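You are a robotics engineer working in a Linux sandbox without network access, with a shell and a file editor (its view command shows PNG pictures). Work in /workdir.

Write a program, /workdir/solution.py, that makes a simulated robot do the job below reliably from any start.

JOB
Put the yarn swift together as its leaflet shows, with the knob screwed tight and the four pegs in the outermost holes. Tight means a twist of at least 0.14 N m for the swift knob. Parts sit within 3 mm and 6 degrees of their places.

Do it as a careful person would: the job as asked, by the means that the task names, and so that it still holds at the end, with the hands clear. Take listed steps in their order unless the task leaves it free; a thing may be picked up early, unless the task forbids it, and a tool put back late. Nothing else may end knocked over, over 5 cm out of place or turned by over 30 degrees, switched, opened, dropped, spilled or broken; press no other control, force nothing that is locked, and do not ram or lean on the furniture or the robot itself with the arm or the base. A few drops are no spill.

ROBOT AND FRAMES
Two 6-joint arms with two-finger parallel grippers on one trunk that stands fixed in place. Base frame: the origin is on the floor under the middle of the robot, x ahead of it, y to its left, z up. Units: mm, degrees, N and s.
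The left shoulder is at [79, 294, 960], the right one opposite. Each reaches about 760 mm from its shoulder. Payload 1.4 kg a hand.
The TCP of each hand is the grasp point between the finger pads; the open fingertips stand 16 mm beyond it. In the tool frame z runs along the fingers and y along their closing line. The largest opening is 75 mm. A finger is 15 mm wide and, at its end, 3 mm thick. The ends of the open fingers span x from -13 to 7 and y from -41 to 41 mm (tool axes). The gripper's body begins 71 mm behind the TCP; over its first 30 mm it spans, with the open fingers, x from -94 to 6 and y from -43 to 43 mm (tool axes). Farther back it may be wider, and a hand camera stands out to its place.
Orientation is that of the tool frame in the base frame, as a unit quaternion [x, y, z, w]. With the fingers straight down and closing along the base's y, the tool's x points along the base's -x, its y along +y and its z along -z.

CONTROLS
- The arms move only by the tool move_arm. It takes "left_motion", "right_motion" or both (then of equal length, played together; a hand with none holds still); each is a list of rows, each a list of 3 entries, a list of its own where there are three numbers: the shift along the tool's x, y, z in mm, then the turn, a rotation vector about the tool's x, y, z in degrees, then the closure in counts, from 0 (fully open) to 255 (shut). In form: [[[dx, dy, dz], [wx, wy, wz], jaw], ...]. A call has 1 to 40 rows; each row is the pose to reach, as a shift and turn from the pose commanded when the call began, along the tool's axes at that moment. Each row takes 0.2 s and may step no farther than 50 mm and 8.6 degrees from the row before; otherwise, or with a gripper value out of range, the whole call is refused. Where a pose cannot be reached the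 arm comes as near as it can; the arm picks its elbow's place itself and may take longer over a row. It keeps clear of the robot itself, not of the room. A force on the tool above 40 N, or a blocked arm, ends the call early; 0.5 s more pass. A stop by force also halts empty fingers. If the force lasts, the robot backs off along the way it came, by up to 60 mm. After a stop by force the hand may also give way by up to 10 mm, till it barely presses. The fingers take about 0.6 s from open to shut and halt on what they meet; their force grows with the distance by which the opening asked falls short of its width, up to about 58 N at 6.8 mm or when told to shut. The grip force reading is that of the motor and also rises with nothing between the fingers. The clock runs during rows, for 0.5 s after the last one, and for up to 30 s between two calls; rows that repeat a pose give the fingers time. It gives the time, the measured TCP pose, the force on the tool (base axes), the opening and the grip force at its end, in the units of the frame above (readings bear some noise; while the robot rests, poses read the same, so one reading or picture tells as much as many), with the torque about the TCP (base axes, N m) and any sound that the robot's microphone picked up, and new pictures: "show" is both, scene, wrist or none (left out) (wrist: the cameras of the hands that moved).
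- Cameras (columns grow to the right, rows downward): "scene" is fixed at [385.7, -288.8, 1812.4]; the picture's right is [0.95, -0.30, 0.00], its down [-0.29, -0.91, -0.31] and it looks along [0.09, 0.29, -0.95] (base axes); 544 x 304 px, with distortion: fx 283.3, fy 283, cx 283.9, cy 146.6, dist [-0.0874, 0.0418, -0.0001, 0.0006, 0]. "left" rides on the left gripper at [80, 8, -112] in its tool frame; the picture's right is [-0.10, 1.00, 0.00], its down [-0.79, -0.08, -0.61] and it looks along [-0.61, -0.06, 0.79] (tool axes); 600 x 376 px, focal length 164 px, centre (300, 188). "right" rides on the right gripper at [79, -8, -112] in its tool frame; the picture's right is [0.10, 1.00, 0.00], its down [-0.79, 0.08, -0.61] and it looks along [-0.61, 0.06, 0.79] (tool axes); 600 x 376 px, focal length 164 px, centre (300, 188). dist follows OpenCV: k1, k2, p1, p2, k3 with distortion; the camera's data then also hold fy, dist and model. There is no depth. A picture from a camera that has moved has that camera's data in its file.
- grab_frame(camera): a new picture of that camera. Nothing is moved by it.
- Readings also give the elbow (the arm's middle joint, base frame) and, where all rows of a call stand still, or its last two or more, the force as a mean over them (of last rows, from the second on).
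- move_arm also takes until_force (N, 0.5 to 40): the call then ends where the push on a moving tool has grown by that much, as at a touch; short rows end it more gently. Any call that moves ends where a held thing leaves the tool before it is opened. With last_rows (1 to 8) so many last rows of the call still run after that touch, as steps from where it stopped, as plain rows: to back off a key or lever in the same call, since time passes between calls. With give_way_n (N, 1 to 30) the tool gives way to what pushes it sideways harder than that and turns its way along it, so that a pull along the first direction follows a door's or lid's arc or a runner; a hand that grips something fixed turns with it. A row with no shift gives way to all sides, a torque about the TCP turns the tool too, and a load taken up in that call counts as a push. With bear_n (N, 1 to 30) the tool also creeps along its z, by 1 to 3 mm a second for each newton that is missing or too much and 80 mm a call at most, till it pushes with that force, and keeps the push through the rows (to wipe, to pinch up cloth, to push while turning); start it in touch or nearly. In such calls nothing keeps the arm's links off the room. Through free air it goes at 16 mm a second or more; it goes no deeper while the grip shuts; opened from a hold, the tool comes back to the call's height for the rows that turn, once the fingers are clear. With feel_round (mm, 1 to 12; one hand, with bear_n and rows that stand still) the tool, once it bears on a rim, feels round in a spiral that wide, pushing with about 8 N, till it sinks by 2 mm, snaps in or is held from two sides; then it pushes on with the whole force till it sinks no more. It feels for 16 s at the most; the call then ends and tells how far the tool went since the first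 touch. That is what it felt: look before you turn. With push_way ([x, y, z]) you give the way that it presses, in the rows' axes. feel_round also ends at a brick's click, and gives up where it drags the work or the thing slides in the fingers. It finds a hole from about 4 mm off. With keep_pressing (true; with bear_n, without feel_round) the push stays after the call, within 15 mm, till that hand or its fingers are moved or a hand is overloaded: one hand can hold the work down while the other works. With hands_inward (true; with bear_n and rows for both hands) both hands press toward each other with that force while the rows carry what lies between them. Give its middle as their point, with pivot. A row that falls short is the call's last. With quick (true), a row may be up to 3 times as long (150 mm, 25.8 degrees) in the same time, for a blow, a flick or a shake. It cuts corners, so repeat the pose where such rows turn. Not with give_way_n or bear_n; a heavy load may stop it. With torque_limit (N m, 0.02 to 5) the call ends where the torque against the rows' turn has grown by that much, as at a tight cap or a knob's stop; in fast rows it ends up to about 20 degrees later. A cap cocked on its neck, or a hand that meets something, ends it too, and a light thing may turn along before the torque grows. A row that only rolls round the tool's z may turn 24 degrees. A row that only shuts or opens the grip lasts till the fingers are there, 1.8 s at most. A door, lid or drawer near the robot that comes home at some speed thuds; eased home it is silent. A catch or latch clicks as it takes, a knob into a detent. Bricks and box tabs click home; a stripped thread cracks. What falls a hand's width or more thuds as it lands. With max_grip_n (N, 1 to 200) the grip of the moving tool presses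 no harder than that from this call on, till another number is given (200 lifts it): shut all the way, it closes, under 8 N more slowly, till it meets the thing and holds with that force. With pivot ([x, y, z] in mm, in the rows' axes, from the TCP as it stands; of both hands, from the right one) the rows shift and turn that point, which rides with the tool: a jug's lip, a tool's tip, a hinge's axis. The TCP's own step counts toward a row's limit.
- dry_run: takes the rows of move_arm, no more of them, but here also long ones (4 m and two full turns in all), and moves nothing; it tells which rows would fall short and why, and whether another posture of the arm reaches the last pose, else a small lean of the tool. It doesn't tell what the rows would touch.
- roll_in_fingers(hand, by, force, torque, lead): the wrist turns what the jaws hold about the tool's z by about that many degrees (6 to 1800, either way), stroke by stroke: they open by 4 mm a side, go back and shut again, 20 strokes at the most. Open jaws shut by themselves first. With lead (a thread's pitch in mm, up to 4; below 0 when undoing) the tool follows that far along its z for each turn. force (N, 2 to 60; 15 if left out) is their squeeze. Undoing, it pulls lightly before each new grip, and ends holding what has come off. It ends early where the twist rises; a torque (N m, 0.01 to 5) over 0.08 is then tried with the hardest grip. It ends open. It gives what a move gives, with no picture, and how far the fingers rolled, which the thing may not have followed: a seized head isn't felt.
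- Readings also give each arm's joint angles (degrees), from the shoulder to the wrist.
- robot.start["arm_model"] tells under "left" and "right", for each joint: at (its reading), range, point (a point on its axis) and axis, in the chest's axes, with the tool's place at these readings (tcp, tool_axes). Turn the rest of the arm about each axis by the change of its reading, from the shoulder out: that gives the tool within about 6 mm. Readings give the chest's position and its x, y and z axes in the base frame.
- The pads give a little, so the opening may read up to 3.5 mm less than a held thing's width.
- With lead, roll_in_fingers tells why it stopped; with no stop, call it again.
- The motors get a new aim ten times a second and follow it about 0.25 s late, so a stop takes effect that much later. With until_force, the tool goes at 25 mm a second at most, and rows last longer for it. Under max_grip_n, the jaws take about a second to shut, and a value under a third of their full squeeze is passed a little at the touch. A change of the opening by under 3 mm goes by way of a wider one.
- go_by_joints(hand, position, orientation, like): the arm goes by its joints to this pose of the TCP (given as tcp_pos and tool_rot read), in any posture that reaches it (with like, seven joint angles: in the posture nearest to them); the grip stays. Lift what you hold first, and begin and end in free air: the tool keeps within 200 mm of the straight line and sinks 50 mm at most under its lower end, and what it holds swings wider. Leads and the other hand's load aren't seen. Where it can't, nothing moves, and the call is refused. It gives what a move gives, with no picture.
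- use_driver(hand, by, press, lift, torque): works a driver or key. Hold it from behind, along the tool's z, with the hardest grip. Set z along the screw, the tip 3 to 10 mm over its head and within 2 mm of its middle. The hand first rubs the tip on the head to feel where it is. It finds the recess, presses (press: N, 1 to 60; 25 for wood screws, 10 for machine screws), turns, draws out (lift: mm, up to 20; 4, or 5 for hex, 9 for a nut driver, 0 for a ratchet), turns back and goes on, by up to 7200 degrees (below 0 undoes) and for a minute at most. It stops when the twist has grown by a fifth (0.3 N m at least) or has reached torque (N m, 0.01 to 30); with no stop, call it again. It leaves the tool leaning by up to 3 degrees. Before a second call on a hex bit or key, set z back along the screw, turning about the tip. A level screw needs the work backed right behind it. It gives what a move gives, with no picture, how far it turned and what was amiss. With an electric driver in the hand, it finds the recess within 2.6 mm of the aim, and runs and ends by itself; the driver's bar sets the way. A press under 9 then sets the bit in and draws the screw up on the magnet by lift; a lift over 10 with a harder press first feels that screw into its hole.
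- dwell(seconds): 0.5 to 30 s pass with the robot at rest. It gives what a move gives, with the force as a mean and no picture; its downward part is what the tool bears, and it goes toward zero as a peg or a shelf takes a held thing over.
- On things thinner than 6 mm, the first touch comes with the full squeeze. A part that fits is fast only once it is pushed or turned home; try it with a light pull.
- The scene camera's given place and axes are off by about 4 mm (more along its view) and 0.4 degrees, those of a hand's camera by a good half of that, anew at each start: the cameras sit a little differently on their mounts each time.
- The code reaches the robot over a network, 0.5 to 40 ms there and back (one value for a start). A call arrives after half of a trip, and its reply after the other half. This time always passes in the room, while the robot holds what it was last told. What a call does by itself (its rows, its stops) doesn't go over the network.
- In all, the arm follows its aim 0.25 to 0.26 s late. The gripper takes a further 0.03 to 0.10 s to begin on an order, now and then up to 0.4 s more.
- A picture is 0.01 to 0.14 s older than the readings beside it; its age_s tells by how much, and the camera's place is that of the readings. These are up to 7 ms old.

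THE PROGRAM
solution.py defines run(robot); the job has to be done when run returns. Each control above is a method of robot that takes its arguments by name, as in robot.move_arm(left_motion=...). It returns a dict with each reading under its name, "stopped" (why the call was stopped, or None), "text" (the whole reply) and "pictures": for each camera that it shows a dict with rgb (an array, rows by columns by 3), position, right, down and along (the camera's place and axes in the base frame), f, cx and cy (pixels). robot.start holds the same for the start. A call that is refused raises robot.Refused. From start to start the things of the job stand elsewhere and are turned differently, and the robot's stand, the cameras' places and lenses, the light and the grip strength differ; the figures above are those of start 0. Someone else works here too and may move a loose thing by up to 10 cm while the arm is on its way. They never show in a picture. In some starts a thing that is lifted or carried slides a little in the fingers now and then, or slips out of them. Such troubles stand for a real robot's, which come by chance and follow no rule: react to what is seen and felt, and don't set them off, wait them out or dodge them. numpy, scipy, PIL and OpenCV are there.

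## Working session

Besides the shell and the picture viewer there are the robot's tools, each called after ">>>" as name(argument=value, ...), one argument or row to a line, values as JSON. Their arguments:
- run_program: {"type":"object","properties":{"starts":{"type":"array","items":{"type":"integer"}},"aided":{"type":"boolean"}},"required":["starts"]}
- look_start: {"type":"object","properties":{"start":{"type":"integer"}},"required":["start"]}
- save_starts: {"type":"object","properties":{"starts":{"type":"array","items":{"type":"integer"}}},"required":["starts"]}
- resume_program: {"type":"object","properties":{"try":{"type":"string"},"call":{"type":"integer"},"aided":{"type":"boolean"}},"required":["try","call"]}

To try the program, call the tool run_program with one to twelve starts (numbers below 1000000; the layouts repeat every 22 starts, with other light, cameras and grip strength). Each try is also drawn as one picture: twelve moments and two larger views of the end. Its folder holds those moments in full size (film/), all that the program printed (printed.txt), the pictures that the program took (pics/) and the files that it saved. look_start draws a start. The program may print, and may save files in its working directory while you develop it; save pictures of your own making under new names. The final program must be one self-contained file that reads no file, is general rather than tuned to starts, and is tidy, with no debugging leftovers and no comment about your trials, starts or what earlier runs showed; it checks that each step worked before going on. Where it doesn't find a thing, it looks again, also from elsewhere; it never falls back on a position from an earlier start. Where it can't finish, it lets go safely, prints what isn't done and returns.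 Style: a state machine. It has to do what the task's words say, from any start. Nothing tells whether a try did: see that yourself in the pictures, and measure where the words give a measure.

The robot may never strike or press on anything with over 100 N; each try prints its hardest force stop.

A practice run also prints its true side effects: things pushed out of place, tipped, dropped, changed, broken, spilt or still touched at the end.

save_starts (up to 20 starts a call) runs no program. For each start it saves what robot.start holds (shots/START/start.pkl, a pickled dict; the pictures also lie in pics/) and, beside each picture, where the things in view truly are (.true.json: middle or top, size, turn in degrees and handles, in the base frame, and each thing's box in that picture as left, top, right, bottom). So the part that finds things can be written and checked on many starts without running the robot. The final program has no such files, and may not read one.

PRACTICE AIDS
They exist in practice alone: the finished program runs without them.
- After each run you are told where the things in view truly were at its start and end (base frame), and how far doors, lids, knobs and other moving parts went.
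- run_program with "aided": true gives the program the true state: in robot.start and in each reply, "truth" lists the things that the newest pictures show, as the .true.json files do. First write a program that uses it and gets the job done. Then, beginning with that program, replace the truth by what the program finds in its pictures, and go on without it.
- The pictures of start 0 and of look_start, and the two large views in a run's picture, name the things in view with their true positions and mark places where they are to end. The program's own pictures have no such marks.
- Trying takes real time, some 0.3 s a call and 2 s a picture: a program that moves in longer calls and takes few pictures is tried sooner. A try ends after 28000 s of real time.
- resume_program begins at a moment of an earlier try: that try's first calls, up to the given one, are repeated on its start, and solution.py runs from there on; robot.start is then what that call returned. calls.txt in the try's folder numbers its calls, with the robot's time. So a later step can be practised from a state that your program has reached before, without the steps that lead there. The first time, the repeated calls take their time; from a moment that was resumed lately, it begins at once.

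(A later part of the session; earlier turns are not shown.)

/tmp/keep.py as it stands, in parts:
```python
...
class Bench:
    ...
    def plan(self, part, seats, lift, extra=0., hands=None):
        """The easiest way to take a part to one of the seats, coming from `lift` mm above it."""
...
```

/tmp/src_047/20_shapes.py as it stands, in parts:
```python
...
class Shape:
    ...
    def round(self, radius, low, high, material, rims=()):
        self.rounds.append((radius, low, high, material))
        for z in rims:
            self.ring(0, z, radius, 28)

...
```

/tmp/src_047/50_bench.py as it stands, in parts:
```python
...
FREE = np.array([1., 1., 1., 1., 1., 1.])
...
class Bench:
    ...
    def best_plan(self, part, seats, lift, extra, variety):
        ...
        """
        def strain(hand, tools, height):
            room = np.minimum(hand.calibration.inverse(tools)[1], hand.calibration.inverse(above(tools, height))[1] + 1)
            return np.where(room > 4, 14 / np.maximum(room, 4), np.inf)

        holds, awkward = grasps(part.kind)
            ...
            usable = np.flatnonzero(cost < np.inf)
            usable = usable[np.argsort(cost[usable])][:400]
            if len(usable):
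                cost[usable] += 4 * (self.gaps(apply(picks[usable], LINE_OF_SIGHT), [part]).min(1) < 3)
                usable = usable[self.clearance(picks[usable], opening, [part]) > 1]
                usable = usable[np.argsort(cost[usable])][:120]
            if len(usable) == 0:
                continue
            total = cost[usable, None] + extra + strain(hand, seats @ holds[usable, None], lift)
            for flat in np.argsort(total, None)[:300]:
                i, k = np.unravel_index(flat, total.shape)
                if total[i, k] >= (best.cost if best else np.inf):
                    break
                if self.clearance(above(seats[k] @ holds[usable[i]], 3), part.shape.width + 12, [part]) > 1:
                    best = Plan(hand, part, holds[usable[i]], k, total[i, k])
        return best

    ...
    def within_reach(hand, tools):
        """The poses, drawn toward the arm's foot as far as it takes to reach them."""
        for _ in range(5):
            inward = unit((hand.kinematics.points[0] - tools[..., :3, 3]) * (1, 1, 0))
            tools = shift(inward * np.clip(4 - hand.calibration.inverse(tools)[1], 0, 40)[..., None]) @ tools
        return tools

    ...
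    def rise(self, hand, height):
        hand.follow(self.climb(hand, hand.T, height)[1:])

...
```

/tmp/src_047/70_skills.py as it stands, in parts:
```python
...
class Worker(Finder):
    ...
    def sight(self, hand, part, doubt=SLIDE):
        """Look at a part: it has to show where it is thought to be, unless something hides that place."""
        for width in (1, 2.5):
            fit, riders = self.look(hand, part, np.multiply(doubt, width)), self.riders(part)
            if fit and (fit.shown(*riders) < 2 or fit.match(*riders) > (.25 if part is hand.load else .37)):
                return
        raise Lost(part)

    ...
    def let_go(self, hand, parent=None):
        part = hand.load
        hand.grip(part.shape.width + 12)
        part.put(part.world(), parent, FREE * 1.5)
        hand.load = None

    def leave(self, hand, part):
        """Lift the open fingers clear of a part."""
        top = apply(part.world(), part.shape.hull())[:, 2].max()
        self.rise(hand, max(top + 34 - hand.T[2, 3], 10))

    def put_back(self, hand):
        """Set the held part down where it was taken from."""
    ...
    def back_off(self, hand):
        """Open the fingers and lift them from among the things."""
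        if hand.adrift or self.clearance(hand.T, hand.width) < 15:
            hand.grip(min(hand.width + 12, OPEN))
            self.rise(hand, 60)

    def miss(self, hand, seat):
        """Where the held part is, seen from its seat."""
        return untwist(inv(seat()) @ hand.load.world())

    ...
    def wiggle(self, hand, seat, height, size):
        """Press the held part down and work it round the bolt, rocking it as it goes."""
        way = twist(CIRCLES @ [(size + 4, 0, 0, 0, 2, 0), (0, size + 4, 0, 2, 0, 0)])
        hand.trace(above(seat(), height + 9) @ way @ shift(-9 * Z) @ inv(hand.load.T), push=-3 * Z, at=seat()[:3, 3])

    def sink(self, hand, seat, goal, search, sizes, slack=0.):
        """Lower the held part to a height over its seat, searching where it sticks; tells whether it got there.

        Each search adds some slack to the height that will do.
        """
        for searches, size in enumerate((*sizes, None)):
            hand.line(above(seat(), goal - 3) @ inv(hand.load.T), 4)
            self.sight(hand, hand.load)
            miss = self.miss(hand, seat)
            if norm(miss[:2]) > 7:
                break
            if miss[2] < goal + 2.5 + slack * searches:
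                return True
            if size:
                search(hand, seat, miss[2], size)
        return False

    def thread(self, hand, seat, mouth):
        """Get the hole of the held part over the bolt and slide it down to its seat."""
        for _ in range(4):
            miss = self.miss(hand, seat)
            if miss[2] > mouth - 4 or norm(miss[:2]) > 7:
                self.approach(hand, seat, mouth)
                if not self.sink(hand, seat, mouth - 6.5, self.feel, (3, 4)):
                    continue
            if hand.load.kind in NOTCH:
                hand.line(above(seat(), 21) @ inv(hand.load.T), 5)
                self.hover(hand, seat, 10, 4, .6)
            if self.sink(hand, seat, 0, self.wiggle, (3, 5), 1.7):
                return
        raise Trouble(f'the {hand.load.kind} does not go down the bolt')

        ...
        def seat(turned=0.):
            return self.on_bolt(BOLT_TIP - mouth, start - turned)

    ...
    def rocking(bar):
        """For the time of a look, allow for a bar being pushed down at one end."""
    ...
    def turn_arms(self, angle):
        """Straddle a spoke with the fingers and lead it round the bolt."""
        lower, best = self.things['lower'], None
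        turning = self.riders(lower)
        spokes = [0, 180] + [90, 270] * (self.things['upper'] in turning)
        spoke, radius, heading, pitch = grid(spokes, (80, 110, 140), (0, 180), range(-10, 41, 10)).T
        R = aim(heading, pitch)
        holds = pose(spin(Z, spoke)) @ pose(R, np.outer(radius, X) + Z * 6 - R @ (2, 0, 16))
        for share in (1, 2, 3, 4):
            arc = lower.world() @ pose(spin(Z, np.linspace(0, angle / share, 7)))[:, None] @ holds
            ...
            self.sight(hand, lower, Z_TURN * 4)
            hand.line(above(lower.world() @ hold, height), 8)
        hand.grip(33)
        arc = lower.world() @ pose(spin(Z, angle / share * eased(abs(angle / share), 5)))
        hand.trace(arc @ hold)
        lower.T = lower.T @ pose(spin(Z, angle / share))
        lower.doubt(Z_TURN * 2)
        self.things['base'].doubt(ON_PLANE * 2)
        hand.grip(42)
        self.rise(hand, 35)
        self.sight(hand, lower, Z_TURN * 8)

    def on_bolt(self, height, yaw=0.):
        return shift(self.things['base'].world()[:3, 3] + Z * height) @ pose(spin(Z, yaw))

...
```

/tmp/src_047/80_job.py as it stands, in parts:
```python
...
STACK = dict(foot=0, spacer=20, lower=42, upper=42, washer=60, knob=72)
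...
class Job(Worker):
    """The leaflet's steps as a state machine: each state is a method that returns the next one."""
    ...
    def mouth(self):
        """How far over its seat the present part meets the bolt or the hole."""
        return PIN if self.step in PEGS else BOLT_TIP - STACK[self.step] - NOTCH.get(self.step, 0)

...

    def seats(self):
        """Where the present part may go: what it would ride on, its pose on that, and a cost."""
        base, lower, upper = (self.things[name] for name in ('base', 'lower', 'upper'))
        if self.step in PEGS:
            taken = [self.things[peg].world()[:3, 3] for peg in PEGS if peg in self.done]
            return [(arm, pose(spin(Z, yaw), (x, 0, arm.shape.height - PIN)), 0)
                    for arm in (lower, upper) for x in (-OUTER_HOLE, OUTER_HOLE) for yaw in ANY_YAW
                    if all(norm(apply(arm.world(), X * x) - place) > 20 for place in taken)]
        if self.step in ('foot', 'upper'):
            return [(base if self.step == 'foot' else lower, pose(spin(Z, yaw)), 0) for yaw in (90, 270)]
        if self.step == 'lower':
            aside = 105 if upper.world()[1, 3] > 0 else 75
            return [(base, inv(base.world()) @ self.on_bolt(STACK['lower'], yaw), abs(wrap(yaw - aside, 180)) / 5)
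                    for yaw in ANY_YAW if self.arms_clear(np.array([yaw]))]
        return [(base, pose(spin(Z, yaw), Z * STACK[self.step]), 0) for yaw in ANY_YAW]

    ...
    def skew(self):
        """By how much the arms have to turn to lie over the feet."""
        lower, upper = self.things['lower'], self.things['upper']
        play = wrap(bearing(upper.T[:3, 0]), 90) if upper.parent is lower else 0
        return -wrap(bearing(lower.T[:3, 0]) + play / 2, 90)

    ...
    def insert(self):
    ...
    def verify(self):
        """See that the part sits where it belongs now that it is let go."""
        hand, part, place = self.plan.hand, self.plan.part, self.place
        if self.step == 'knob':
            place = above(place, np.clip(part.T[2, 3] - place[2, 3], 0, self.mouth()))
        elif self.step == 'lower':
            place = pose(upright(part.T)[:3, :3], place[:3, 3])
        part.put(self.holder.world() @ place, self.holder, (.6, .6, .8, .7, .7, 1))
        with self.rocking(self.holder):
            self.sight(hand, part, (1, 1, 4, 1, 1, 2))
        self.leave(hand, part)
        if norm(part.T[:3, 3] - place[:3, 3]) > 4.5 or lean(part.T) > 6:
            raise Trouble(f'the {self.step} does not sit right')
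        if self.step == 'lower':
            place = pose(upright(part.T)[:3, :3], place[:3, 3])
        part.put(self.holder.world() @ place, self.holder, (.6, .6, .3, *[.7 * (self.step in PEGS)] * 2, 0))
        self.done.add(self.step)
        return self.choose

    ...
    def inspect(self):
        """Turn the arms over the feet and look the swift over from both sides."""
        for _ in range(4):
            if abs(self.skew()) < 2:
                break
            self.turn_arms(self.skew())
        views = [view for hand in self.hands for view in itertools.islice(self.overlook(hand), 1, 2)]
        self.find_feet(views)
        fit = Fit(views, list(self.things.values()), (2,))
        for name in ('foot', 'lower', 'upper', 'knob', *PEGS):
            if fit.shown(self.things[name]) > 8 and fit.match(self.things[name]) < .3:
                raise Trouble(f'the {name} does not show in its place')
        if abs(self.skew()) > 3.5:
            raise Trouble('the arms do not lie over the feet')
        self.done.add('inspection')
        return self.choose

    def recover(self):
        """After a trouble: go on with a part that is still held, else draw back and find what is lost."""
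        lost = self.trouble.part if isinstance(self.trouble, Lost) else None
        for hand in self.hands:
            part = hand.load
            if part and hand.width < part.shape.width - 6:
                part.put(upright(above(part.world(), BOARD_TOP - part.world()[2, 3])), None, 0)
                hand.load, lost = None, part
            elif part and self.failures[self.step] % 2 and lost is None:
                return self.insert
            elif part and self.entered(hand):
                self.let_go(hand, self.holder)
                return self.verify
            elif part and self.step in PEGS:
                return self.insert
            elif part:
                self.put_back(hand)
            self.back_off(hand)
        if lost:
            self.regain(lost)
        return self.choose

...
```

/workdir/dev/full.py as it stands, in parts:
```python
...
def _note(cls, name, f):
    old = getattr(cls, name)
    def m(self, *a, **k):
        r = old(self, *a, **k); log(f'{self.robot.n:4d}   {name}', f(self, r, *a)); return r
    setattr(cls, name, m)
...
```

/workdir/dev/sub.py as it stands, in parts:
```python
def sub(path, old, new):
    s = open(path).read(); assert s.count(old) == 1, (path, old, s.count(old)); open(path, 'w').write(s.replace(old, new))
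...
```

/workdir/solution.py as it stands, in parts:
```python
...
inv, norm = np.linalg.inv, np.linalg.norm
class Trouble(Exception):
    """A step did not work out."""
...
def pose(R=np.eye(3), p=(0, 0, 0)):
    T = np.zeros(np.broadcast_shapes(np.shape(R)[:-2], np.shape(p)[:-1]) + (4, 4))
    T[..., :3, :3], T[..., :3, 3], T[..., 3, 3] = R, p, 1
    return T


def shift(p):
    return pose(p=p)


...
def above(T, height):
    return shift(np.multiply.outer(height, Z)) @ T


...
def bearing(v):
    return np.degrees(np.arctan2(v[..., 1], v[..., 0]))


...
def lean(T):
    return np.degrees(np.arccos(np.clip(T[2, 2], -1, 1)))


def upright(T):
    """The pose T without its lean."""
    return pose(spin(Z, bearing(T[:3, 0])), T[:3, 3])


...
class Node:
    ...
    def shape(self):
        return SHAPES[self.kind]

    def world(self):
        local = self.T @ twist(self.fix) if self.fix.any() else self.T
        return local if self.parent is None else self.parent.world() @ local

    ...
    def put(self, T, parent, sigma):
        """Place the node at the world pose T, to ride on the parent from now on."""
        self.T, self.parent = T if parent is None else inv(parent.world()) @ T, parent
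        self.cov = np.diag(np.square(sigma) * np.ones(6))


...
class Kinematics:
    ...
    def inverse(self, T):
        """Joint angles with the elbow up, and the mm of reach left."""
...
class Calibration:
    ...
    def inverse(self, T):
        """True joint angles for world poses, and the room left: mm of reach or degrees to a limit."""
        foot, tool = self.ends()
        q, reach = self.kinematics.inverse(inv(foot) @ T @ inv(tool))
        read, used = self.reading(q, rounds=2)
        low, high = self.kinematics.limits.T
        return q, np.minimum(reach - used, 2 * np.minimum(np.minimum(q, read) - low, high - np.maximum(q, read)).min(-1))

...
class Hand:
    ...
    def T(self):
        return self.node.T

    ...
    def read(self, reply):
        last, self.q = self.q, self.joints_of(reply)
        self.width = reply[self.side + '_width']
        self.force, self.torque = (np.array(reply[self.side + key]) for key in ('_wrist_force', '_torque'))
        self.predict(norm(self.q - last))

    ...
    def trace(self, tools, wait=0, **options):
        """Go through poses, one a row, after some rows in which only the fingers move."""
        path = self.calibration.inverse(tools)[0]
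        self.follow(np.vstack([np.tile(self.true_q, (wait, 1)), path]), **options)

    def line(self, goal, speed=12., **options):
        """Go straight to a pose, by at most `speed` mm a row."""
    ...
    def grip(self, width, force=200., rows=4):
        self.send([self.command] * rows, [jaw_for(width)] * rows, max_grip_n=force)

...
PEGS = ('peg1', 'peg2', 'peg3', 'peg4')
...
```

```bash
cd /workdir; cat dev/sub.py; python - <<'E'
import sys; sys.path.insert(0,'dev')
from sub import *
S='src/70_skills.py'; J='src/80_job.py'; B='src/50_bench.py'
sub(S,'''        part = hand.load
        hand.grip(part.shape.width + 12)
        part.put(part.world(), parent, FREE * 1.5)
        hand.load = None
''','''        part, hand.load = hand.load, None
        part.put(part.world(), parent, FREE * 1.5)
        hand.grip(part.shape.width + 12)
''')
sub(S,'''        hand.trace(above(seat(), height + 9) @ way @ shift(-9 * Z) @ inv(hand.load.T), push=-3 * Z, at=seat()[:3, 3])
''','''        tools = above(seat(), height + 9) @ way @ shift(-9 * Z) @ inv(hand.load.T)
        hand.trace(self.within_reach(hand, tools), push=-3 * Z, at=seat()[:3, 3])

    def let_down(self, hand, seat, goal):
        """Lower the held part to a height over its seat, or till it sticks: short steps keep the force low."""
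        height = self.miss(hand, seat)[2]
        while True:
            step = max(height - 9, goal)
            hand.line(above(seat(), step) @ inv(hand.load.T), 4)
            last, height = height, self.miss(hand, seat)[2]
            if step == goal or last - height < 2:
                return
''')
sub(S,'''        """Lower the held part to a height over its seat, searching where it sticks; tells whether it got there.
''','''        """Get the held part down to a height over its seat, searching where it sticks; tells whether it got there.
''')
sub(S,'''            hand.line(above(seat(), goal - 3) @ inv(hand.load.T), 4)
            self.sight(hand, hand.load)
''','''            self.let_down(hand, seat, goal - 3)
            self.sight(hand, hand.load)
''')
sub(S,'''            if miss[2] > mouth - 4 or norm(miss[:2]) > 7:
''','''            if miss[2] > mouth - 12 or norm(miss[:2]) > 7:
''')
sub(S,'''                hand.line(above(seat(), 21) @ inv(hand.load.T), 5)
''','''                if not self.sink(hand, seat, 25, self.feel, (3,), 2):
                    continue
''')
sub(S,'''        """Straddle a spoke with the fingers and lead it round the bolt."""''','''        """Straddle a spoke with the fingers and lead it round the bolt; a pinch at the end keeps it from coasting."""''')
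sub(S,'''        hand.grip(42)
        self.rise(hand, 35)
''','''        hand.grip(0, 10, rows=5)
        hand.grip(44)
        self.rise(hand, 35)
''')
sub(J,'''        hand, part, place = self.plan.hand, self.plan.part, self.place
        if self.step == 'knob':
            place = above(place, np.clip(part.T[2, 3] - place[2, 3], 0, self.mouth()))
        elif self.step == 'lower':
            place = pose(upright(part.T)[:3, :3], place[:3, 3])
        part.put(self.holder.world() @ place, self.holder, (.6, .6, .8, .7, .7, 1))
        with self.rocking(self.holder):
            self.sight(hand, part, (1, 1, 4, 1, 1, 2))
        self.leave(hand, part)
        if norm(part.T[:3, 3] - place[:3, 3]) > 4.5 or lean(part.T) > 6:
            raise Trouble(f'the {self.step} does not sit right')
        if self.step == 'lower':
            place = pose(upright(part.T)[:3, :3], place[:3, 3])
        part.put(self.holder.world() @ place, self.holder, (.6, .6, .3, *[.7 * (self.step in PEGS)] * 2, 0))
''','''        hand, part = self.plan.hand, self.plan.part
        part.put(self.seated(part), self.holder, (.6, .6, .8, .7, .7, 1))
        with self.rocking(self.holder):
            self.sight(hand, part, (1, 1, 4, 1, 1, 2))
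        self.leave(hand, part)
        if norm((part.world() - self.seated(part))[:3, 3]) > 4.5 or lean(part.T) > 6:
            raise Trouble(f'the {self.step} does not sit right')
        part.put(self.seated(part), self.holder, (.6, .6, .3, *[.7 * (self.step in PEGS)] * 2, 0))
''')
sub(J,'''    def seats(self):
''','''    def seated(self, part):
        """The present part on its seat; the knob may be at any height of the thread, the lower arm at any yaw."""
        if self.step == 'knob':
            return above(self.seat(), np.clip(part.T[2, 3] - STACK['knob'], 0, self.mouth()))
        if self.step == 'lower':
            return self.on_bolt(STACK['lower'], bearing(part.world()[:3, 0]))
        return self.seat()

    def seats(self):
''')
sub(J,'''            elif part:
                self.put_back(hand)
            self.back_off(hand)
        if lost:''','''            elif part:
                self.put_back(hand)
                lost = part
            self.back_off(hand)
        if lost:''')
sub(J,'''            if abs(self.skew()) < 2:
                break''','''            if abs(self.skew()) < 1.7:
                break''')
sub(J,"if abs(self.skew()) > 3.5:","if abs(self.skew()) > 3:")
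sub(B,'''        def strain(hand, tools, height):
            room = np.minimum(hand.calibration.inverse(tools)[1], hand.calibration.inverse(above(tools, height))[1] + 1)
            return np.where(room > 4, 14 / np.maximum(room, 4), np.inf)
''','''        def strain(hand, tools, height):
            room = np.minimum(hand.calibration.inverse(tools)[1], hand.calibration.inverse(above(tools, height))[1] + 1)
            return np.where(room > 4, 14 / np.maximum(room, 4), np.inf)
''')
sub(B,"total = cost[usable, None] + extra + strain(hand, seats @ holds[usable, None], lift)","total = cost[usable, None] + extra + 2 * strain(hand, seats @ holds[usable, None], lift) ** 2")
E
dev/mk dev/head.py dev/full.py; python -m pyflakes solution.py 2>/dev/null | head; python -c "import ast;ast.parse(open('solution.py').read())"
```

```text
def sub(path, old, new):
    s = open(path).read(); assert s.count(old) == 1, (path, old, s.count(old)); open(path, 'w').write(s.replace(old, new))
def sub_def(path, name, new):
    "replace a method (4-space indent) by name"
    import re
    s = open(path).read(); m = re.search(r'^    def ' + name + r'\(.*?(?=^    def |^    @|^    # |^\S|\Z)', s, re.S | re.M); assert m, name
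    open(path, 'w').write(s[:m.start()] + new.strip('\n') + '\n' + ('\n' if m.end() < len(s) else '') + ('\n' if m.end() < len(s) and s[m.end()] != ' ' else '') + s[m.end():])
```

```bash
cd /workdir; cat > dev/xfoot.py <<'E'
_ch = Job.choose
def _choose(self):
    if 'foot' in self.done: return None
    return _ch(self)
Job.choose = _choose
_note(Worker, 'let_down', lambda s, r, h, seat, g: f'{g} {s.miss(h, seat)[:3].round(1)} F{h.force}')
E
dev/mk dev/head.py dev/full.py dev/xfoot.py; grep -n "def start_number" -A6 dev/head.py; grep -n "def things_from_truth" -A8 dev/head.py; grep -n "def true_things" -A12 dev/head.py
```

```text
102:def start_number():
103-    return int(os.getcwd().split('start')[-1])
104-def tw(T): return untwist(T).round(2)
105-Hand.bias = np.zeros(6)
87:def things_from_truth(s):
88-    T = true_things(s)
89-    lo = min((t for t in T.values() if t['name'] == 'swift arm'), key=lambda t: t['centre'][0])
90-    c = np.array(lo['centre']) + [-65, -30, -9]; th = {}
91-    B = th['board'] = Node(pose(spin(Z, -90), c), None, 0, 'board')
92-    th['rack'] = Node(shift((-255, -50, 0)), B, 0, 'rack')
93-    th['base'] = Node(pose(spin(Z, -45), c + [-50, 0, 0]), None, ON_PLANE, 'base')
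94-    th['lower'] = Node(pose(spin(Z, -90), c + [65, 30, 0]), None, ON_PLANE, 'lower')
95-    th['upper'] = Node(pose(spin(Z, -90), c + [126, -30, 0]), None, ON_PLANE, 'upper')
79:def true_things(s):
80-    T = {}
81-    for ss in (s % 22, s % 22 + 22):
82-        for c in ('scene', 'left', 'right'):
83-            p = f'/workdir/shots/{ss}/pics/000_{c}.true.json'
84-            if os.path.exists(p):
85-                for t in json.load(open(p))['things']: T.setdefault((t['name'], round(t['centre'][0]) if t['name'] == 'swift arm' else 0), t)
86-    return T
87-def things_from_truth(s):
88-    T = true_things(s)
89-    lo = min((t for t in T.values() if t['name'] == 'swift arm'), key=lambda t: t['centre'][0])
90-    c = np.array(lo['centre']) + [-65, -30, -9]; th = {}
91-    B = th['board'] = Node(pose(spin(Z, -90), c), None, 0, 'board')
```

>>> run_program(
  starts=[59,55,20,19,41,37,15,46,36,0,12,5],
)

```text
start 59: the program ran to its end; ended at 106 s after 52 calls; force stops 0; side effects: none; picture: runs/048_start59/film.png
truly, at the start (base frame, mm): cross foot middle [483.0, -397.0, 759.0], turned 95.0 degrees; nylon spacer middle [522.0, -179.0, 760.0], turned 97.0 degrees; wooden washer middle [423.0, -149.0, 755.0], turned -72.0 degrees; swift arm middle [637.0, 3.0, 758.0], turned -90.0 degrees; swift arm middle [698.0, -57.0, 758.0], turned -90.0 degrees; skein peg middle [522.0, 303.0, 816.0], turned -90.0 degrees; skein peg middle [522.0, 253.0, 816.0], turned -90.0 degrees; skein peg middle [522.0, 203.0, 816.0], turned -90.0 degrees; skein peg middle [522.0, 153.0, 816.0], turned -90.0 degrees; swift knob middle [638.0, -415.0, 759.0], turned 23.0 degrees; swift base middle [522.0, -27.0, 790.0], turned -45.0 degrees; blue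 parts board middle [572.0, -27.0, 754.0], turned -90.0 degrees
truly, at the end (base frame, mm): cross foot middle [521.0, -29.0, 759.0], turned -136.0 degrees; nylon spacer middle [522.0, -179.0, 760.0], turned 97.0 degrees; wooden washer middle [423.0, -149.0, 755.0], turned -72.0 degrees; swift arm middle [637.0, 3.0, 758.0], turned -90.0 degrees; swift arm middle [698.0, -57.0, 758.0], turned -90.0 degrees; skein peg middle [522.0, 303.0, 816.0], turned -90.0 degrees; skein peg middle [522.0, 253.0, 816.0], turned -90.0 degrees; skein peg middle [522.0, 203.0, 816.0], turned -90.0 degrees; skein peg middle [522.0, 153.0, 816.0], turned -90.0 degrees; swift knob middle [638.0, -415.0, 759.0], turned 23.0 degrees; swift base middle [521.0, -29.0, 790.0], turned -46.0 degrees; blue parts board middle [572.0, -27.0, 754.0], turned -90.0 degrees; yarn swift leaflet middle [895.0, 72.0, 873.0], turned -81.0 degrees
Not done: spacer, lower, upper, washer, knob, tightening, peg1, peg2, peg3, peg4, inspection; None.
END ['spacer', 'lower', 'upper', 'washer', 'knob', 'tightening', 'peg1', 'peg2', 'peg3', 'peg4', 'inspection'] {} real 398 cpu 30

start 55: the program ran to its end; ended at 94 s after 48 calls; force stops 0; side effects: none; picture: runs/048_start55/film.png
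truly, at the start (base frame, mm): cross foot middle [448.0, -322.0, 759.0], turned -55.0 degrees; nylon spacer middle [577.0, -289.0, 760.0], turned 125.0 degrees; wooden washer middle [579.0, -187.0, 755.0], turned 44.0 degrees; swift arm middle [587.0, 103.0, 758.0], turned -90.0 degrees; swift arm middle [648.0, 43.0, 758.0], turned -90.0 degrees; skein peg middle [472.0, 403.0, 816.0], turned -90.0 degrees; skein peg middle [472.0, 353.0, 816.0], turned -90.0 degrees; skein peg middle [472.0, 303.0, 816.0], turned -90.0 degrees; skein peg middle [472.0, 253.0, 816.0], turned -90.0 degrees; swift knob middle [637.0, -243.0, 759.0], turned -115.0 degrees
truly, at the end (base frame, mm): cross foot middle [472.0, 73.0, 759.0], turned 44.0 degrees; nylon spacer middle [577.0, -289.0, 760.0], turned 125.0 degrees; wooden washer middle [579.0, -187.0, 755.0], turned 44.0 degrees; swift arm middle [587.0, 103.0, 758.0], turned -90.0 degrees; swift arm middle [648.0, 43.0, 758.0], turned -90.0 degrees; skein peg middle [472.0, 403.0, 816.0], turned -90.0 degrees; skein peg middle [472.0, 353.0, 816.0], turned -90.0 degrees; skein peg middle [472.0, 303.0, 816.0], turned -90.0 degrees; skein peg middle [472.0, 253.0, 816.0], turned -90.0 degrees; swift knob middle [637.0, -243.0, 759.0], turned -115.0 degrees; swift base middle [472.0, 73.0, 790.0], turned -45.0 degrees; blue parts board middle [522.0, 73.0, 754.0], turned -90.0 degrees; yarn swift leaflet middle [851.0, 148.0, 873.0], turned -98.0 degrees
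Not done: spacer, lower, upper, washer, knob, tightening, peg1, peg2, peg3, peg4, inspection; None.
END ['spacer', 'lower', 'upper', 'washer', 'knob', 'tightening', 'peg1', 'peg2', 'peg3', 'peg4', 'inspection'] {} real 388 cpu 32

start 20: the program ran to its end; ended at 105 s after 49 calls; force stops 0; side effects: none; picture: runs/048_start20/film.png
truly, at the start (base frame, mm): cross foot middle [416.0, -418.0, 758.0], turned 103.0 degrees; nylon spacer middle [543.0, -437.0, 757.0], turned 169.0 degrees; wooden washer middle [627.0, -352.0, 755.0], turned -159.0 degrees; swift arm middle [587.0, 3.0, 758.0], turned -90.0 degrees; swift arm middle [648.0, -57.0, 758.0], turned -90.0 degrees; skein peg middle [472.0, 303.0, 816.0], turned -90.0 degrees; skein peg middle [472.0, 253.0, 816.0], turned -90.0 degrees; skein peg middle [472.0, 203.0, 816.0], turned -90.0 degrees; skein peg middle [472.0, 153.0, 816.0], turned -90.0 degrees; swift knob middle [374.0, -207.0, 759.0], turned 41.0 degrees; swift base middle [472.0, -27.0, 790.0], turned -45.0 degrees; blue parts board middle [522.0, -27.0, 754.0], turned -90.0 degrees
truly, at the end (base frame, mm): cross foot middle [468.0, -30.0, 759.0], turned -136.0 degrees; nylon spacer middle [543.0, -437.0, 757.0], turned 169.0 degrees; wooden washer middle [627.0, -352.0, 755.0], turned -159.0 degrees; swift arm middle [587.0, 3.0, 758.0], turned -90.0 degrees; swift arm middle [648.0, -57.0, 758.0], turned -90.0 degrees; skein peg middle [472.0, 303.0, 816.0], turned -90.0 degrees; skein peg middle [472.0, 253.0, 816.0], turned -90.0 degrees; skein peg middle [472.0, 203.0, 816.0], turned -90.0 degrees; skein peg middle [472.0, 153.0, 816.0], turned -90.0 degrees; swift knob middle [374.0, -207.0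, 759.0], turned 41.0 degrees; swift base middle [468.0, -29.0, 790.0], turned -46.0 degrees; blue parts board middle [522.0, -27.0, 754.0], turned -90.0 degrees; yarn swift leaflet middle [838.0, -85.0, 873.0], turned -82.0 degrees
Not done: spacer, lower, upper, washer, knob, tightening, peg1, peg2, peg3, peg4, inspection; None.
END ['spacer', 'lower', 'upper', 'washer', 'knob', 'tightening', 'peg1', 'peg2', 'peg3', 'peg4', 'inspection'] {} real 431 cpu 33

start 19: the program ran to its end; ended at 112 s after 55 calls; force stops 0; side effects: none; picture: runs/048_start19/film.png
truly, at the start (base frame, mm): cross foot middle [510.0, -511.0, 755.0], turned 161.0 degrees; nylon spacer middle [487.0, -413.0, 760.0], turned 62.0 degrees; wooden washer middle [598.0, -384.0, 755.0], turned 112.0 degrees; swift arm middle [587.0, -47.0, 758.0], turned -90.0 degrees; swift arm middle [648.0, -107.0, 758.0], turned -90.0 degrees; skein peg middle [472.0, 253.0, 816.0], turned -90.0 degrees; skein peg middle [472.0, 203.0, 816.0], turned -90.0 degrees; skein peg middle [472.0, 153.0, 816.0], turned -90.0 degrees; skein peg middle [472.0, 103.0, 816.0], turned -90.0 degrees; swift knob middle [416.0, -310.0, 759.0], turned 94.0 degrees; swift base middle [472.0, -77.0, 790.0], turned -45.0 degrees; blue parts board middle [522.0, -77.0, 754.0], turned -90.0 degrees
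truly, at the end (base frame, mm): cross foot middle [467.0, -82.0, 759.0], turned -135.0 degrees; nylon spacer middle [487.0, -413.0, 760.0], turned 62.0 degrees; wooden washer middle [598.0, -384.0, 755.0], turned 112.0 degrees; swift arm middle [587.0, -47.0, 758.0], turned -90.0 degrees; swift arm middle [648.0, -107.0, 758.0], turned -90.0 degrees; skein peg middle [472.0, 253.0, 816.0], turned -90.0 degrees; skein peg middle [472.0, 203.0, 816.0], turned -90.0 degrees; skein peg middle [472.0, 153.0, 816.0], turned -90.0 degrees; skein peg middle [472.0, 103.0, 816.0], turned -90.0 degrees; swift knob middle [416.0, -310.0, 759.0], turned 94.0 degrees; blue parts board middle [522.0, -77.0, 754.0], turned -90.0 degrees; swift base middle [467.0, -82.0, 790.0], turned -45.0 degrees; yarn swift leaflet middle [791.0, -26.0, 873.0], turned -92.0 degrees
Not done: spacer, lower, upper, washer, knob, tightening, peg1, peg2, peg3, peg4, inspection; None.
END ['spacer', 'lower', 'upper', 'washer', 'knob', 'tightening', 'peg1', 'peg2', 'peg3', 'peg4', 'inspection'] {} real 474 cpu 34

start 41: the program ran to its end; ended at 102 s after 49 calls; force stops 0; side effects: none; picture: runs/048_start41/film.png
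truly, at the start (base frame, mm): cross foot middle [510.0, -511.0, 755.0], turned 161.0 degrees; nylon spacer middle [487.0, -413.0, 760.0], turned 62.0 degrees; wooden washer middle [598.0, -384.0, 755.0], turned 112.0 degrees; swift arm middle [587.0, -47.0, 758.0], turned -90.0 degrees; swift arm middle [648.0, -107.0, 758.0], turned -90.0 degrees; skein peg middle [472.0, 253.0, 816.0], turned -90.0 degrees; skein peg middle [472.0, 203.0, 816.0], turned -90.0 degrees; skein peg middle [472.0, 153.0, 816.0], turned -90.0 degrees; skein peg middle [472.0, 103.0, 816.0], turned -90.0 degrees; swift knob middle [416.0, -310.0, 759.0], turned 94.0 degrees; swift base middle [472.0, -77.0, 790.0], turned -45.0 degrees; blue parts board middle [522.0, -77.0, 754.0], turned -90.0 degrees
truly, at the end (base frame, mm): cross foot middle [469.0, -81.0, 759.0], turned -136.0 degrees; nylon spacer middle [487.0, -413.0, 760.0], turned 62.0 degrees; wooden washer middle [598.0, -384.0, 755.0], turned 112.0 degrees; swift arm middle [587.0, -47.0, 758.0], turned -90.0 degrees; swift arm middle [648.0, -107.0, 758.0], turned -90.0 degrees; skein peg middle [472.0, 253.0, 816.0], turned -90.0 degrees; skein peg middle [472.0, 203.0, 816.0], turned -90.0 degrees; skein peg middle [472.0, 153.0, 816.0], turned -90.0 degrees; skein peg middle [472.0, 103.0, 816.0], turned -90.0 degrees; swift knob middle [416.0, -310.0, 759.0], turned 94.0 degrees; swift base middle [469.0, -81.0, 790.0], turned -46.0 degrees; blue parts board middle [522.0, -77.0, 754.0], turned -90.0 degrees; yarn swift leaflet middle [791.0, -26.0, 873.0], turned -92.0 degrees
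Not done: spacer, lower, upper, washer, knob, tightening, peg1, peg2, peg3, peg4, inspection; None.
END ['spacer', 'lower', 'upper', 'washer', 'knob', 'tightening', 'peg1', 'peg2', 'peg3', 'peg4', 'inspection'] {} real 432 cpu 36

start 37: the program ran to its end; ended at 106 s after 51 calls; force stops 0; side effects: none; picture: runs/048_start37/film.png
truly, at the start (base frame, mm): cross foot middle [483.0, -397.0, 759.0], turned 95.0 degrees; nylon spacer middle [522.0, -179.0, 760.0], turned 97.0 degrees; wooden washer middle [423.0, -149.0, 755.0], turned -72.0 degrees; swift arm middle [637.0, 3.0, 758.0], turned -90.0 degrees; swift arm middle [698.0, -57.0, 758.0], turned -90.0 degrees; skein peg middle [522.0, 303.0, 816.0], turned -90.0 degrees; skein peg middle [522.0, 253.0, 816.0], turned -90.0 degrees; skein peg middle [522.0, 203.0, 816.0], turned -90.0 degrees; skein peg middle [522.0, 153.0, 816.0], turned -90.0 degrees; swift knob middle [638.0, -415.0, 759.0], turned 23.0 degrees
truly, at the end (base frame, mm): cross foot middle [520.0, -29.0, 759.0], turned -135.0 degrees; nylon spacer middle [522.0, -179.0, 760.0], turned 97.0 degrees; wooden washer middle [423.0, -149.0, 755.0], turned -72.0 degrees; swift arm middle [637.0, 3.0, 758.0], turned -90.0 degrees; swift arm middle [698.0, -57.0, 758.0], turned -90.0 degrees; skein peg middle [522.0, 303.0, 816.0], turned -90.0 degrees; skein peg middle [522.0, 253.0, 816.0], turned -90.0 degrees; skein peg middle [522.0, 203.0, 816.0], turned -90.0 degrees; skein peg middle [522.0, 153.0, 816.0], turned -90.0 degrees; swift knob middle [638.0, -415.0, 759.0], turned 24.0 degrees; swift base middle [520.0, -29.0, 790.0], turned -45.0 degrees; blue parts board middle [572.0, -27.0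, 754.0], turned -90.0 degrees; yarn swift leaflet middle [895.0, 73.0, 873.0], turned -81.0 degrees
Not done: spacer, lower, upper, washer, knob, tightening, peg1, peg2, peg3, peg4, inspection; None.
END ['spacer', 'lower', 'upper', 'washer', 'knob', 'tightening', 'peg1', 'peg2', 'peg3', 'peg4', 'inspection'] {} real 400 cpu 32

start 15: the program ran to its end; ended at 133 s after 71 calls; force stops 0; side effects: none; picture: runs/048_start15/film.png
truly, at the start (base frame, mm): cross foot middle [483.0, -397.0, 759.0], turned 95.0 degrees; nylon spacer middle [522.0, -179.0, 760.0], turned 97.0 degrees; wooden washer middle [423.0, -149.0, 755.0], turned -72.0 degrees; swift arm middle [637.0, 3.0, 758.0], turned -90.0 degrees; swift arm middle [698.0, -57.0, 758.0], turned -90.0 degrees; skein peg middle [522.0, 303.0, 816.0], turned -90.0 degrees; skein peg middle [522.0, 253.0, 816.0], turned -90.0 degrees; skein peg middle [522.0, 203.0, 816.0], turned -90.0 degrees; skein peg middle [522.0, 153.0, 816.0], turned -90.0 degrees; swift knob middle [638.0, -415.0, 759.0], turned 23.0 degrees
truly, at the end (base frame, mm): cross foot middle [519.0, -27.0, 759.0], turned -136.0 degrees; nylon spacer middle [522.0, -179.0, 760.0], turned 97.0 degrees; wooden washer middle [423.0, -149.0, 755.0], turned -72.0 degrees; swift arm middle [637.0, 3.0, 758.0], turned -90.0 degrees; swift arm middle [698.0, -57.0, 758.0], turned -90.0 degrees; skein peg middle [522.0, 303.0, 816.0], turned -90.0 degrees; skein peg middle [522.0, 253.0, 816.0], turned -90.0 degrees; skein peg middle [522.0, 203.0, 816.0], turned -90.0 degrees; skein peg middle [522.0, 153.0, 816.0], turned -90.0 degrees; swift knob middle [638.0, -415.0, 759.0], turned 23.0 degrees;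 swift base middle [519.0, -27.0, 790.0], turned -46.0 degrees; blue parts board middle [572.0, -27.0, 754.0], turned -90.0 degrees; yarn swift leaflet middle [895.0, 73.0, 873.0], turned -81.0 degrees
Not done: spacer, lower, upper, washer, knob, tightening, peg1, peg2, peg3, peg4, inspection; None.
END ['spacer', 'lower', 'upper', 'washer', 'knob', 'tightening', 'peg1', 'peg2', 'peg3', 'peg4', 'inspection'] {} real 498 cpu 32

start 46: the program ran to its end; ended at 102 s after 51 calls; force stops 0; side effects: none; picture: runs/048_start46/film.png
truly, at the start (base frame, mm): cross foot middle [472.0, -297.0, 759.0], turned -90.0 degrees; nylon spacer middle [470.0, -486.0, 751.0], turned 75.0 degrees; wooden washer middle [407.0, -216.0, 746.0], turned 119.0 degrees; swift arm middle [637.0, 3.0, 758.0], turned -90.0 degrees; swift arm middle [698.0, -57.0, 758.0], turned -90.0 degrees; skein peg middle [522.0, 303.0, 816.0], turned -90.0 degrees; skein peg middle [522.0, 253.0, 816.0], turned -90.0 degrees; skein peg middle [522.0, 203.0, 816.0], turned -90.0 degrees; skein peg middle [522.0, 153.0, 816.0], turned -90.0 degrees; swift knob middle [531.0, -154.0, 759.0], turned 151.0 degrees; swift base middle [522.0, -27.0, 790.0], turned -45.0 degrees; blue parts board middle [572.0, -27.0, 754.0], turned -90.0 degrees
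truly, at the end (base frame, mm): cross foot middle [521.0, -29.0, 759.0], turned -136.0 degrees; nylon spacer middle [470.0, -486.0, 751.0], turned 75.0 degrees; wooden washer middle [407.0, -216.0, 746.0], turned 119.0 degrees; swift arm middle [637.0, 3.0, 758.0], turned -90.0 degrees; swift arm middle [698.0, -57.0, 758.0], turned -90.0 degrees; skein peg middle [522.0, 303.0, 816.0], turned -90.0 degrees; skein peg middle [522.0, 253.0, 816.0], turned -90.0 degrees; skein peg middle [522.0, 203.0, 816.0], turned -90.0 degrees; skein peg middle [522.0, 153.0, 816.0], turned -90.0 degrees; swift knob middle [531.0, -154.0, 759.0], turned 151.0 degrees; swift base middle [521.0, -29.0, 790.0], turned -46.0 degrees; blue parts board middle [572.0, -27.0, 754.0], turned -90.0 degrees; yarn swift leaflet middle [886.0, 33.0, 873.0], turned -79.0 degrees
Not done: spacer, lower, upper, washer, knob, tightening, peg1, peg2, peg3, peg4, inspection; None.
END ['spacer', 'lower', 'upper', 'washer', 'knob', 'tightening', 'peg1', 'peg2', 'peg3', 'peg4', 'inspection'] {} real 422 cpu 32

start 36: the program ran to its end; ended at 98 s after 50 calls; force stops 0; side effects: none; picture: runs/048_start36/film.png
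truly, at the start (base frame, mm): cross foot middle [532.0, -306.0, 759.0], turned 13.0 degrees; nylon spacer middle [521.0, -225.0, 760.0], turned -130.0 degrees; wooden washer middle [548.0, -417.0, 755.0], turned -84.0 degrees; swift arm middle [637.0, 3.0, 758.0], turned -90.0 degrees; swift arm middle [698.0, -57.0, 758.0], turned -90.0 degrees; skein peg middle [522.0, 303.0, 816.0], turned -90.0 degrees; skein peg middle [522.0, 253.0, 816.0], turned -90.0 degrees; skein peg middle [522.0, 203.0, 816.0], turned -90.0 degrees; skein peg middle [522.0, 153.0, 816.0], turned -90.0 degrees; swift knob middle [404.0, -198.0, 750.0], turned 160.0 degrees; swift base middle [522.0, -27.0, 790.0], turned -45.0 degrees; blue parts board middle [572.0, -27.0, 754.0], turned -90.0 degrees
truly, at the end (base frame, mm): cross foot middle [519.0, -30.0, 759.0], turned 44.0 degrees; nylon spacer middle [521.0, -225.0, 760.0], turned -130.0 degrees; wooden washer middle [548.0, -417.0, 755.0], turned -84.0 degrees; swift arm middle [637.0, 3.0, 758.0], turned -90.0 degrees; swift arm middle [698.0, -57.0, 758.0], turned -90.0 degrees; skein peg middle [522.0, 303.0, 816.0], turned -90.0 degrees; skein peg middle [522.0, 253.0, 816.0], turned -90.0 degrees; skein peg middle [522.0, 203.0, 816.0], turned -90.0 degrees; skein peg middle [522.0, 153.0, 816.0], turned -90.0 degrees; swift knob middle [404.0, -198.0, 750.0], turned 160.0 degrees; swift base middle [519.0, -30.0, 790.0], turned -46.0 degrees; blue parts board middle [572.0, -27.0, 754.0], turned -90.0 degrees; yarn swift leaflet middle [903.0, 33.0, 873.0], turned -108.0 degrees
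Not done: spacer, lower, upper, washer, knob, tightening, peg1, peg2, peg3, peg4, inspection; None.
END ['spacer', 'lower', 'upper', 'washer', 'knob', 'tightening', 'peg1', 'peg2', 'peg3', 'peg4', 'inspection'] {} real 416 cpu 30

start 0: the program ran to its end; ended at 100 s after 52 calls; force stops 0; side effects: none; picture: runs/048_start0/film.png
truly, at the start (base frame, mm): cross foot middle [373.0, -214.0, 759.0], turned 83.0 degrees; nylon spacer middle [526.0, -386.0, 757.0], turned -2.0 degrees; wooden washer middle [543.0, -237.0, 755.0], turned 76.0 degrees; swift arm middle [587.0, 53.0, 758.0], turned -90.0 degrees; swift arm middle [648.0, -7.0, 758.0], turned -90.0 degrees; skein peg middle [472.0, 353.0, 816.0], turned -90.0 degrees; skein peg middle [472.0, 303.0, 816.0], turned -90.0 degrees; skein peg middle [472.0, 253.0, 816.0], turned -90.0 degrees; skein peg middle [472.0, 203.0, 816.0], turned -90.0 degrees; swift knob middle [565.0, -291.0, 759.0], turned -40.0 degrees; swift base middle [472.0, 23.0, 790.0], turned -45.0 degrees; blue parts board middle [522.0, 23.0, 754.0], turned -90.0 degrees
truly, at the end (base frame, mm): cross foot middle [468.0, 21.0, 759.0], turned 45.0 degrees; nylon spacer middle [526.0, -386.0, 757.0], turned -2.0 degrees; wooden washer middle [543.0, -237.0, 755.0], turned 76.0 degrees; swift arm middle [587.0, 53.0, 758.0], turned -90.0 degrees; swift arm middle [648.0, -7.0, 758.0], turned -90.0 degrees; skein peg middle [472.0, 353.0, 816.0], turned -90.0 degrees; skein peg middle [472.0, 303.0, 816.0], turned -90.0 degrees; skein peg middle [472.0, 253.0, 816.0], turned -90.0 degrees; skein peg middle [472.0, 203.0, 816.0], turned -90.0 degrees; swift knob middle [565.0, -291.0, 759.0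], turned -40.0 degrees; swift base middle [468.0, 21.0, 790.0], turned -45.0 degrees; blue parts board middle [522.0, 23.0, 754.0], turned -90.0 degrees; yarn swift leaflet middle [857.0, 79.0, 873.0], turned -78.0 degrees
Not done: spacer, lower, upper, washer, knob, tightening, peg1, peg2, peg3, peg4, inspection; None.
END ['spacer', 'lower', 'upper', 'washer', 'knob', 'tightening', 'peg1', 'peg2', 'peg3', 'peg4', 'inspection'] {} real 402 cpu 32

start 12: the program ran to its end; ended at 103 s after 49 calls; force stops 0; side effects: none; picture: runs/048_start12/film.png
truly, at the start (base frame, mm): cross foot middle [422.0, -347.0, 759.0], turned -90.0 degrees; nylon spacer middle [486.0, -243.0, 760.0], turned -90.0 degrees; wooden washer middle [368.0, -399.0, 753.0], turned -54.0 degrees; swift arm middle [587.0, -47.0, 758.0], turned -90.0 degrees; swift arm middle [648.0, -107.0, 758.0], turned -90.0 degrees; skein peg middle [472.0, 253.0, 816.0], turned -90.0 degrees; skein peg middle [472.0, 203.0, 816.0], turned -90.0 degrees; skein peg middle [472.0, 153.0, 816.0], turned -90.0 degrees; skein peg middle [472.0, 103.0, 816.0], turned -90.0 degrees; swift knob middle [576.0, -432.0, 759.0], turned -112.0 degrees; swift base middle [472.0, -77.0, 790.0], turned -45.0 degrees; blue parts board middle [522.0, -77.0, 754.0], turned -90.0 degrees
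truly, at the end (base frame, mm): cross foot middle [469.0, -79.0, 759.0], turned 44.0 degrees; nylon spacer middle [486.0, -243.0, 760.0], turned -90.0 degrees; wooden washer middle [368.0, -399.0, 753.0], turned -54.0 degrees; swift arm middle [587.0, -47.0, 758.0], turned -90.0 degrees; swift arm middle [648.0, -107.0, 758.0], turned -90.0 degrees; skein peg middle [472.0, 253.0, 816.0], turned -90.0 degrees; skein peg middle [472.0, 203.0, 816.0], turned -90.0 degrees; skein peg middle [472.0, 153.0, 816.0], turned -90.0 degrees; skein peg middle [472.0, 103.0, 816.0], turned -90.0 degrees; swift knob middle [576.0, -432.0, 759.0], turned -112.0 degrees; swift base middle [469.0, -79.0, 790.0], turned -46.0 degrees; blue parts board middle [522.0, -77.0, 754.0], turned -90.0 degrees; yarn swift leaflet middle [849.0, -167.0, 873.0], turned -96.0 degrees
Not done: spacer, lower, upper, washer, knob, tightening, peg1, peg2, peg3, peg4, inspection; None.
END ['spacer', 'lower', 'upper', 'washer', 'knob', 'tightening', 'peg1', 'peg2', 'peg3', 'peg4', 'inspection'] {} real 421 cpu 30

start 5: the program ran to its end; ended at 180 s after 93 calls; force stops 0; side effects: none; picture: runs/048_start5/film.png
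truly, at the start (base frame, mm): cross foot middle [482.0, -412.0, 757.0], turned 104.0 degrees; nylon spacer middle [513.0, -235.0, 760.0], turned -76.0 degrees; wooden washer middle [575.0, -328.0, 755.0], turned 143.0 degrees; swift arm middle [587.0, 53.0, 758.0], turned -90.0 degrees; swift arm middle [648.0, -7.0, 758.0], turned -90.0 degrees; skein peg middle [472.0, 353.0, 816.0], turned -90.0 degrees; skein peg middle [472.0, 303.0, 816.0], turned -90.0 degrees; skein peg middle [472.0, 253.0, 816.0], turned -90.0 degrees; skein peg middle [472.0, 203.0, 816.0], turned -90.0 degrees; swift knob middle [497.0, -102.0, 759.0], turned -70.0 degrees; swift base middle [472.0, 23.0, 790.0], turned -45.0 degrees; blue parts board middle [522.0, 23.0, 754.0], turned -90.0 degrees
truly, at the end (base frame, mm): cross foot middle [472.0, 25.0, 759.0], turned -136.0 degrees; nylon spacer middle [513.0, -235.0, 760.0], turned -76.0 degrees; wooden washer middle [575.0, -328.0, 755.0], turned 143.0 degrees; swift arm middle [587.0, 53.0, 758.0], turned -90.0 degrees; swift arm middle [648.0, -7.0, 758.0], turned -90.0 degrees; skein peg middle [472.0, 353.0, 816.0], turned -90.0 degrees; skein peg middle [472.0, 303.0, 816.0], turned -90.0 degrees; skein peg middle [472.0, 253.0, 816.0], turned -90.0 degrees; skein peg middle [472.0, 203.0, 816.0], turned -90.0 degrees; swift knob middle [497.0, -102.0, 759.0], turned -70.0 degrees; swift base middle [472.0, 25.0, 790.0], turned -46.0 degrees; blue parts board middle [522.0, 23.0, 754.0], turned -90.0 degrees; yarn swift leaflet middle [843.0, -8.0, 873.0], turned -104.0 degrees
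  STOP 22 t: 61.6
left_tcp_pos: [291.8, 411.1, 970.4]
left_tool_rot: [-0.004, 0.999, -0.037, 0.027]
left_wrist_force: [-0.2, 0.6, 0.4]
left_torque: [0.02, 0.03, 0.0]
left_width: 75.0
left_grip_force: 0.1
left_joint angles: [-24.9, 4.4, 0.0, 101.8, 72.7, 84.8, -24.4]
left_elbow: [96.9, 316.8, 1223.0]
right_tcp
!! 22 foot/insert: the right arm stopped: stopped in row 10 (right hand): the held thing left the tool; the commanded pose is now the measured one ['thread', 'approach', 'travel']
Not done: spacer, lower, upper, washer, knob, tightening, peg1, peg2, peg3, peg4, inspection; the right arm stopped: stopped in row 10 (right hand): the held thing left the tool; the commanded pose is now the measured one.
END ['spacer', 'lower', 'upper', 'washer', 'knob', 'tightening', 'peg1', 'peg2', 'peg3', 'peg4', 'inspection'] {'foot': 1} real 641 cpu 41
```

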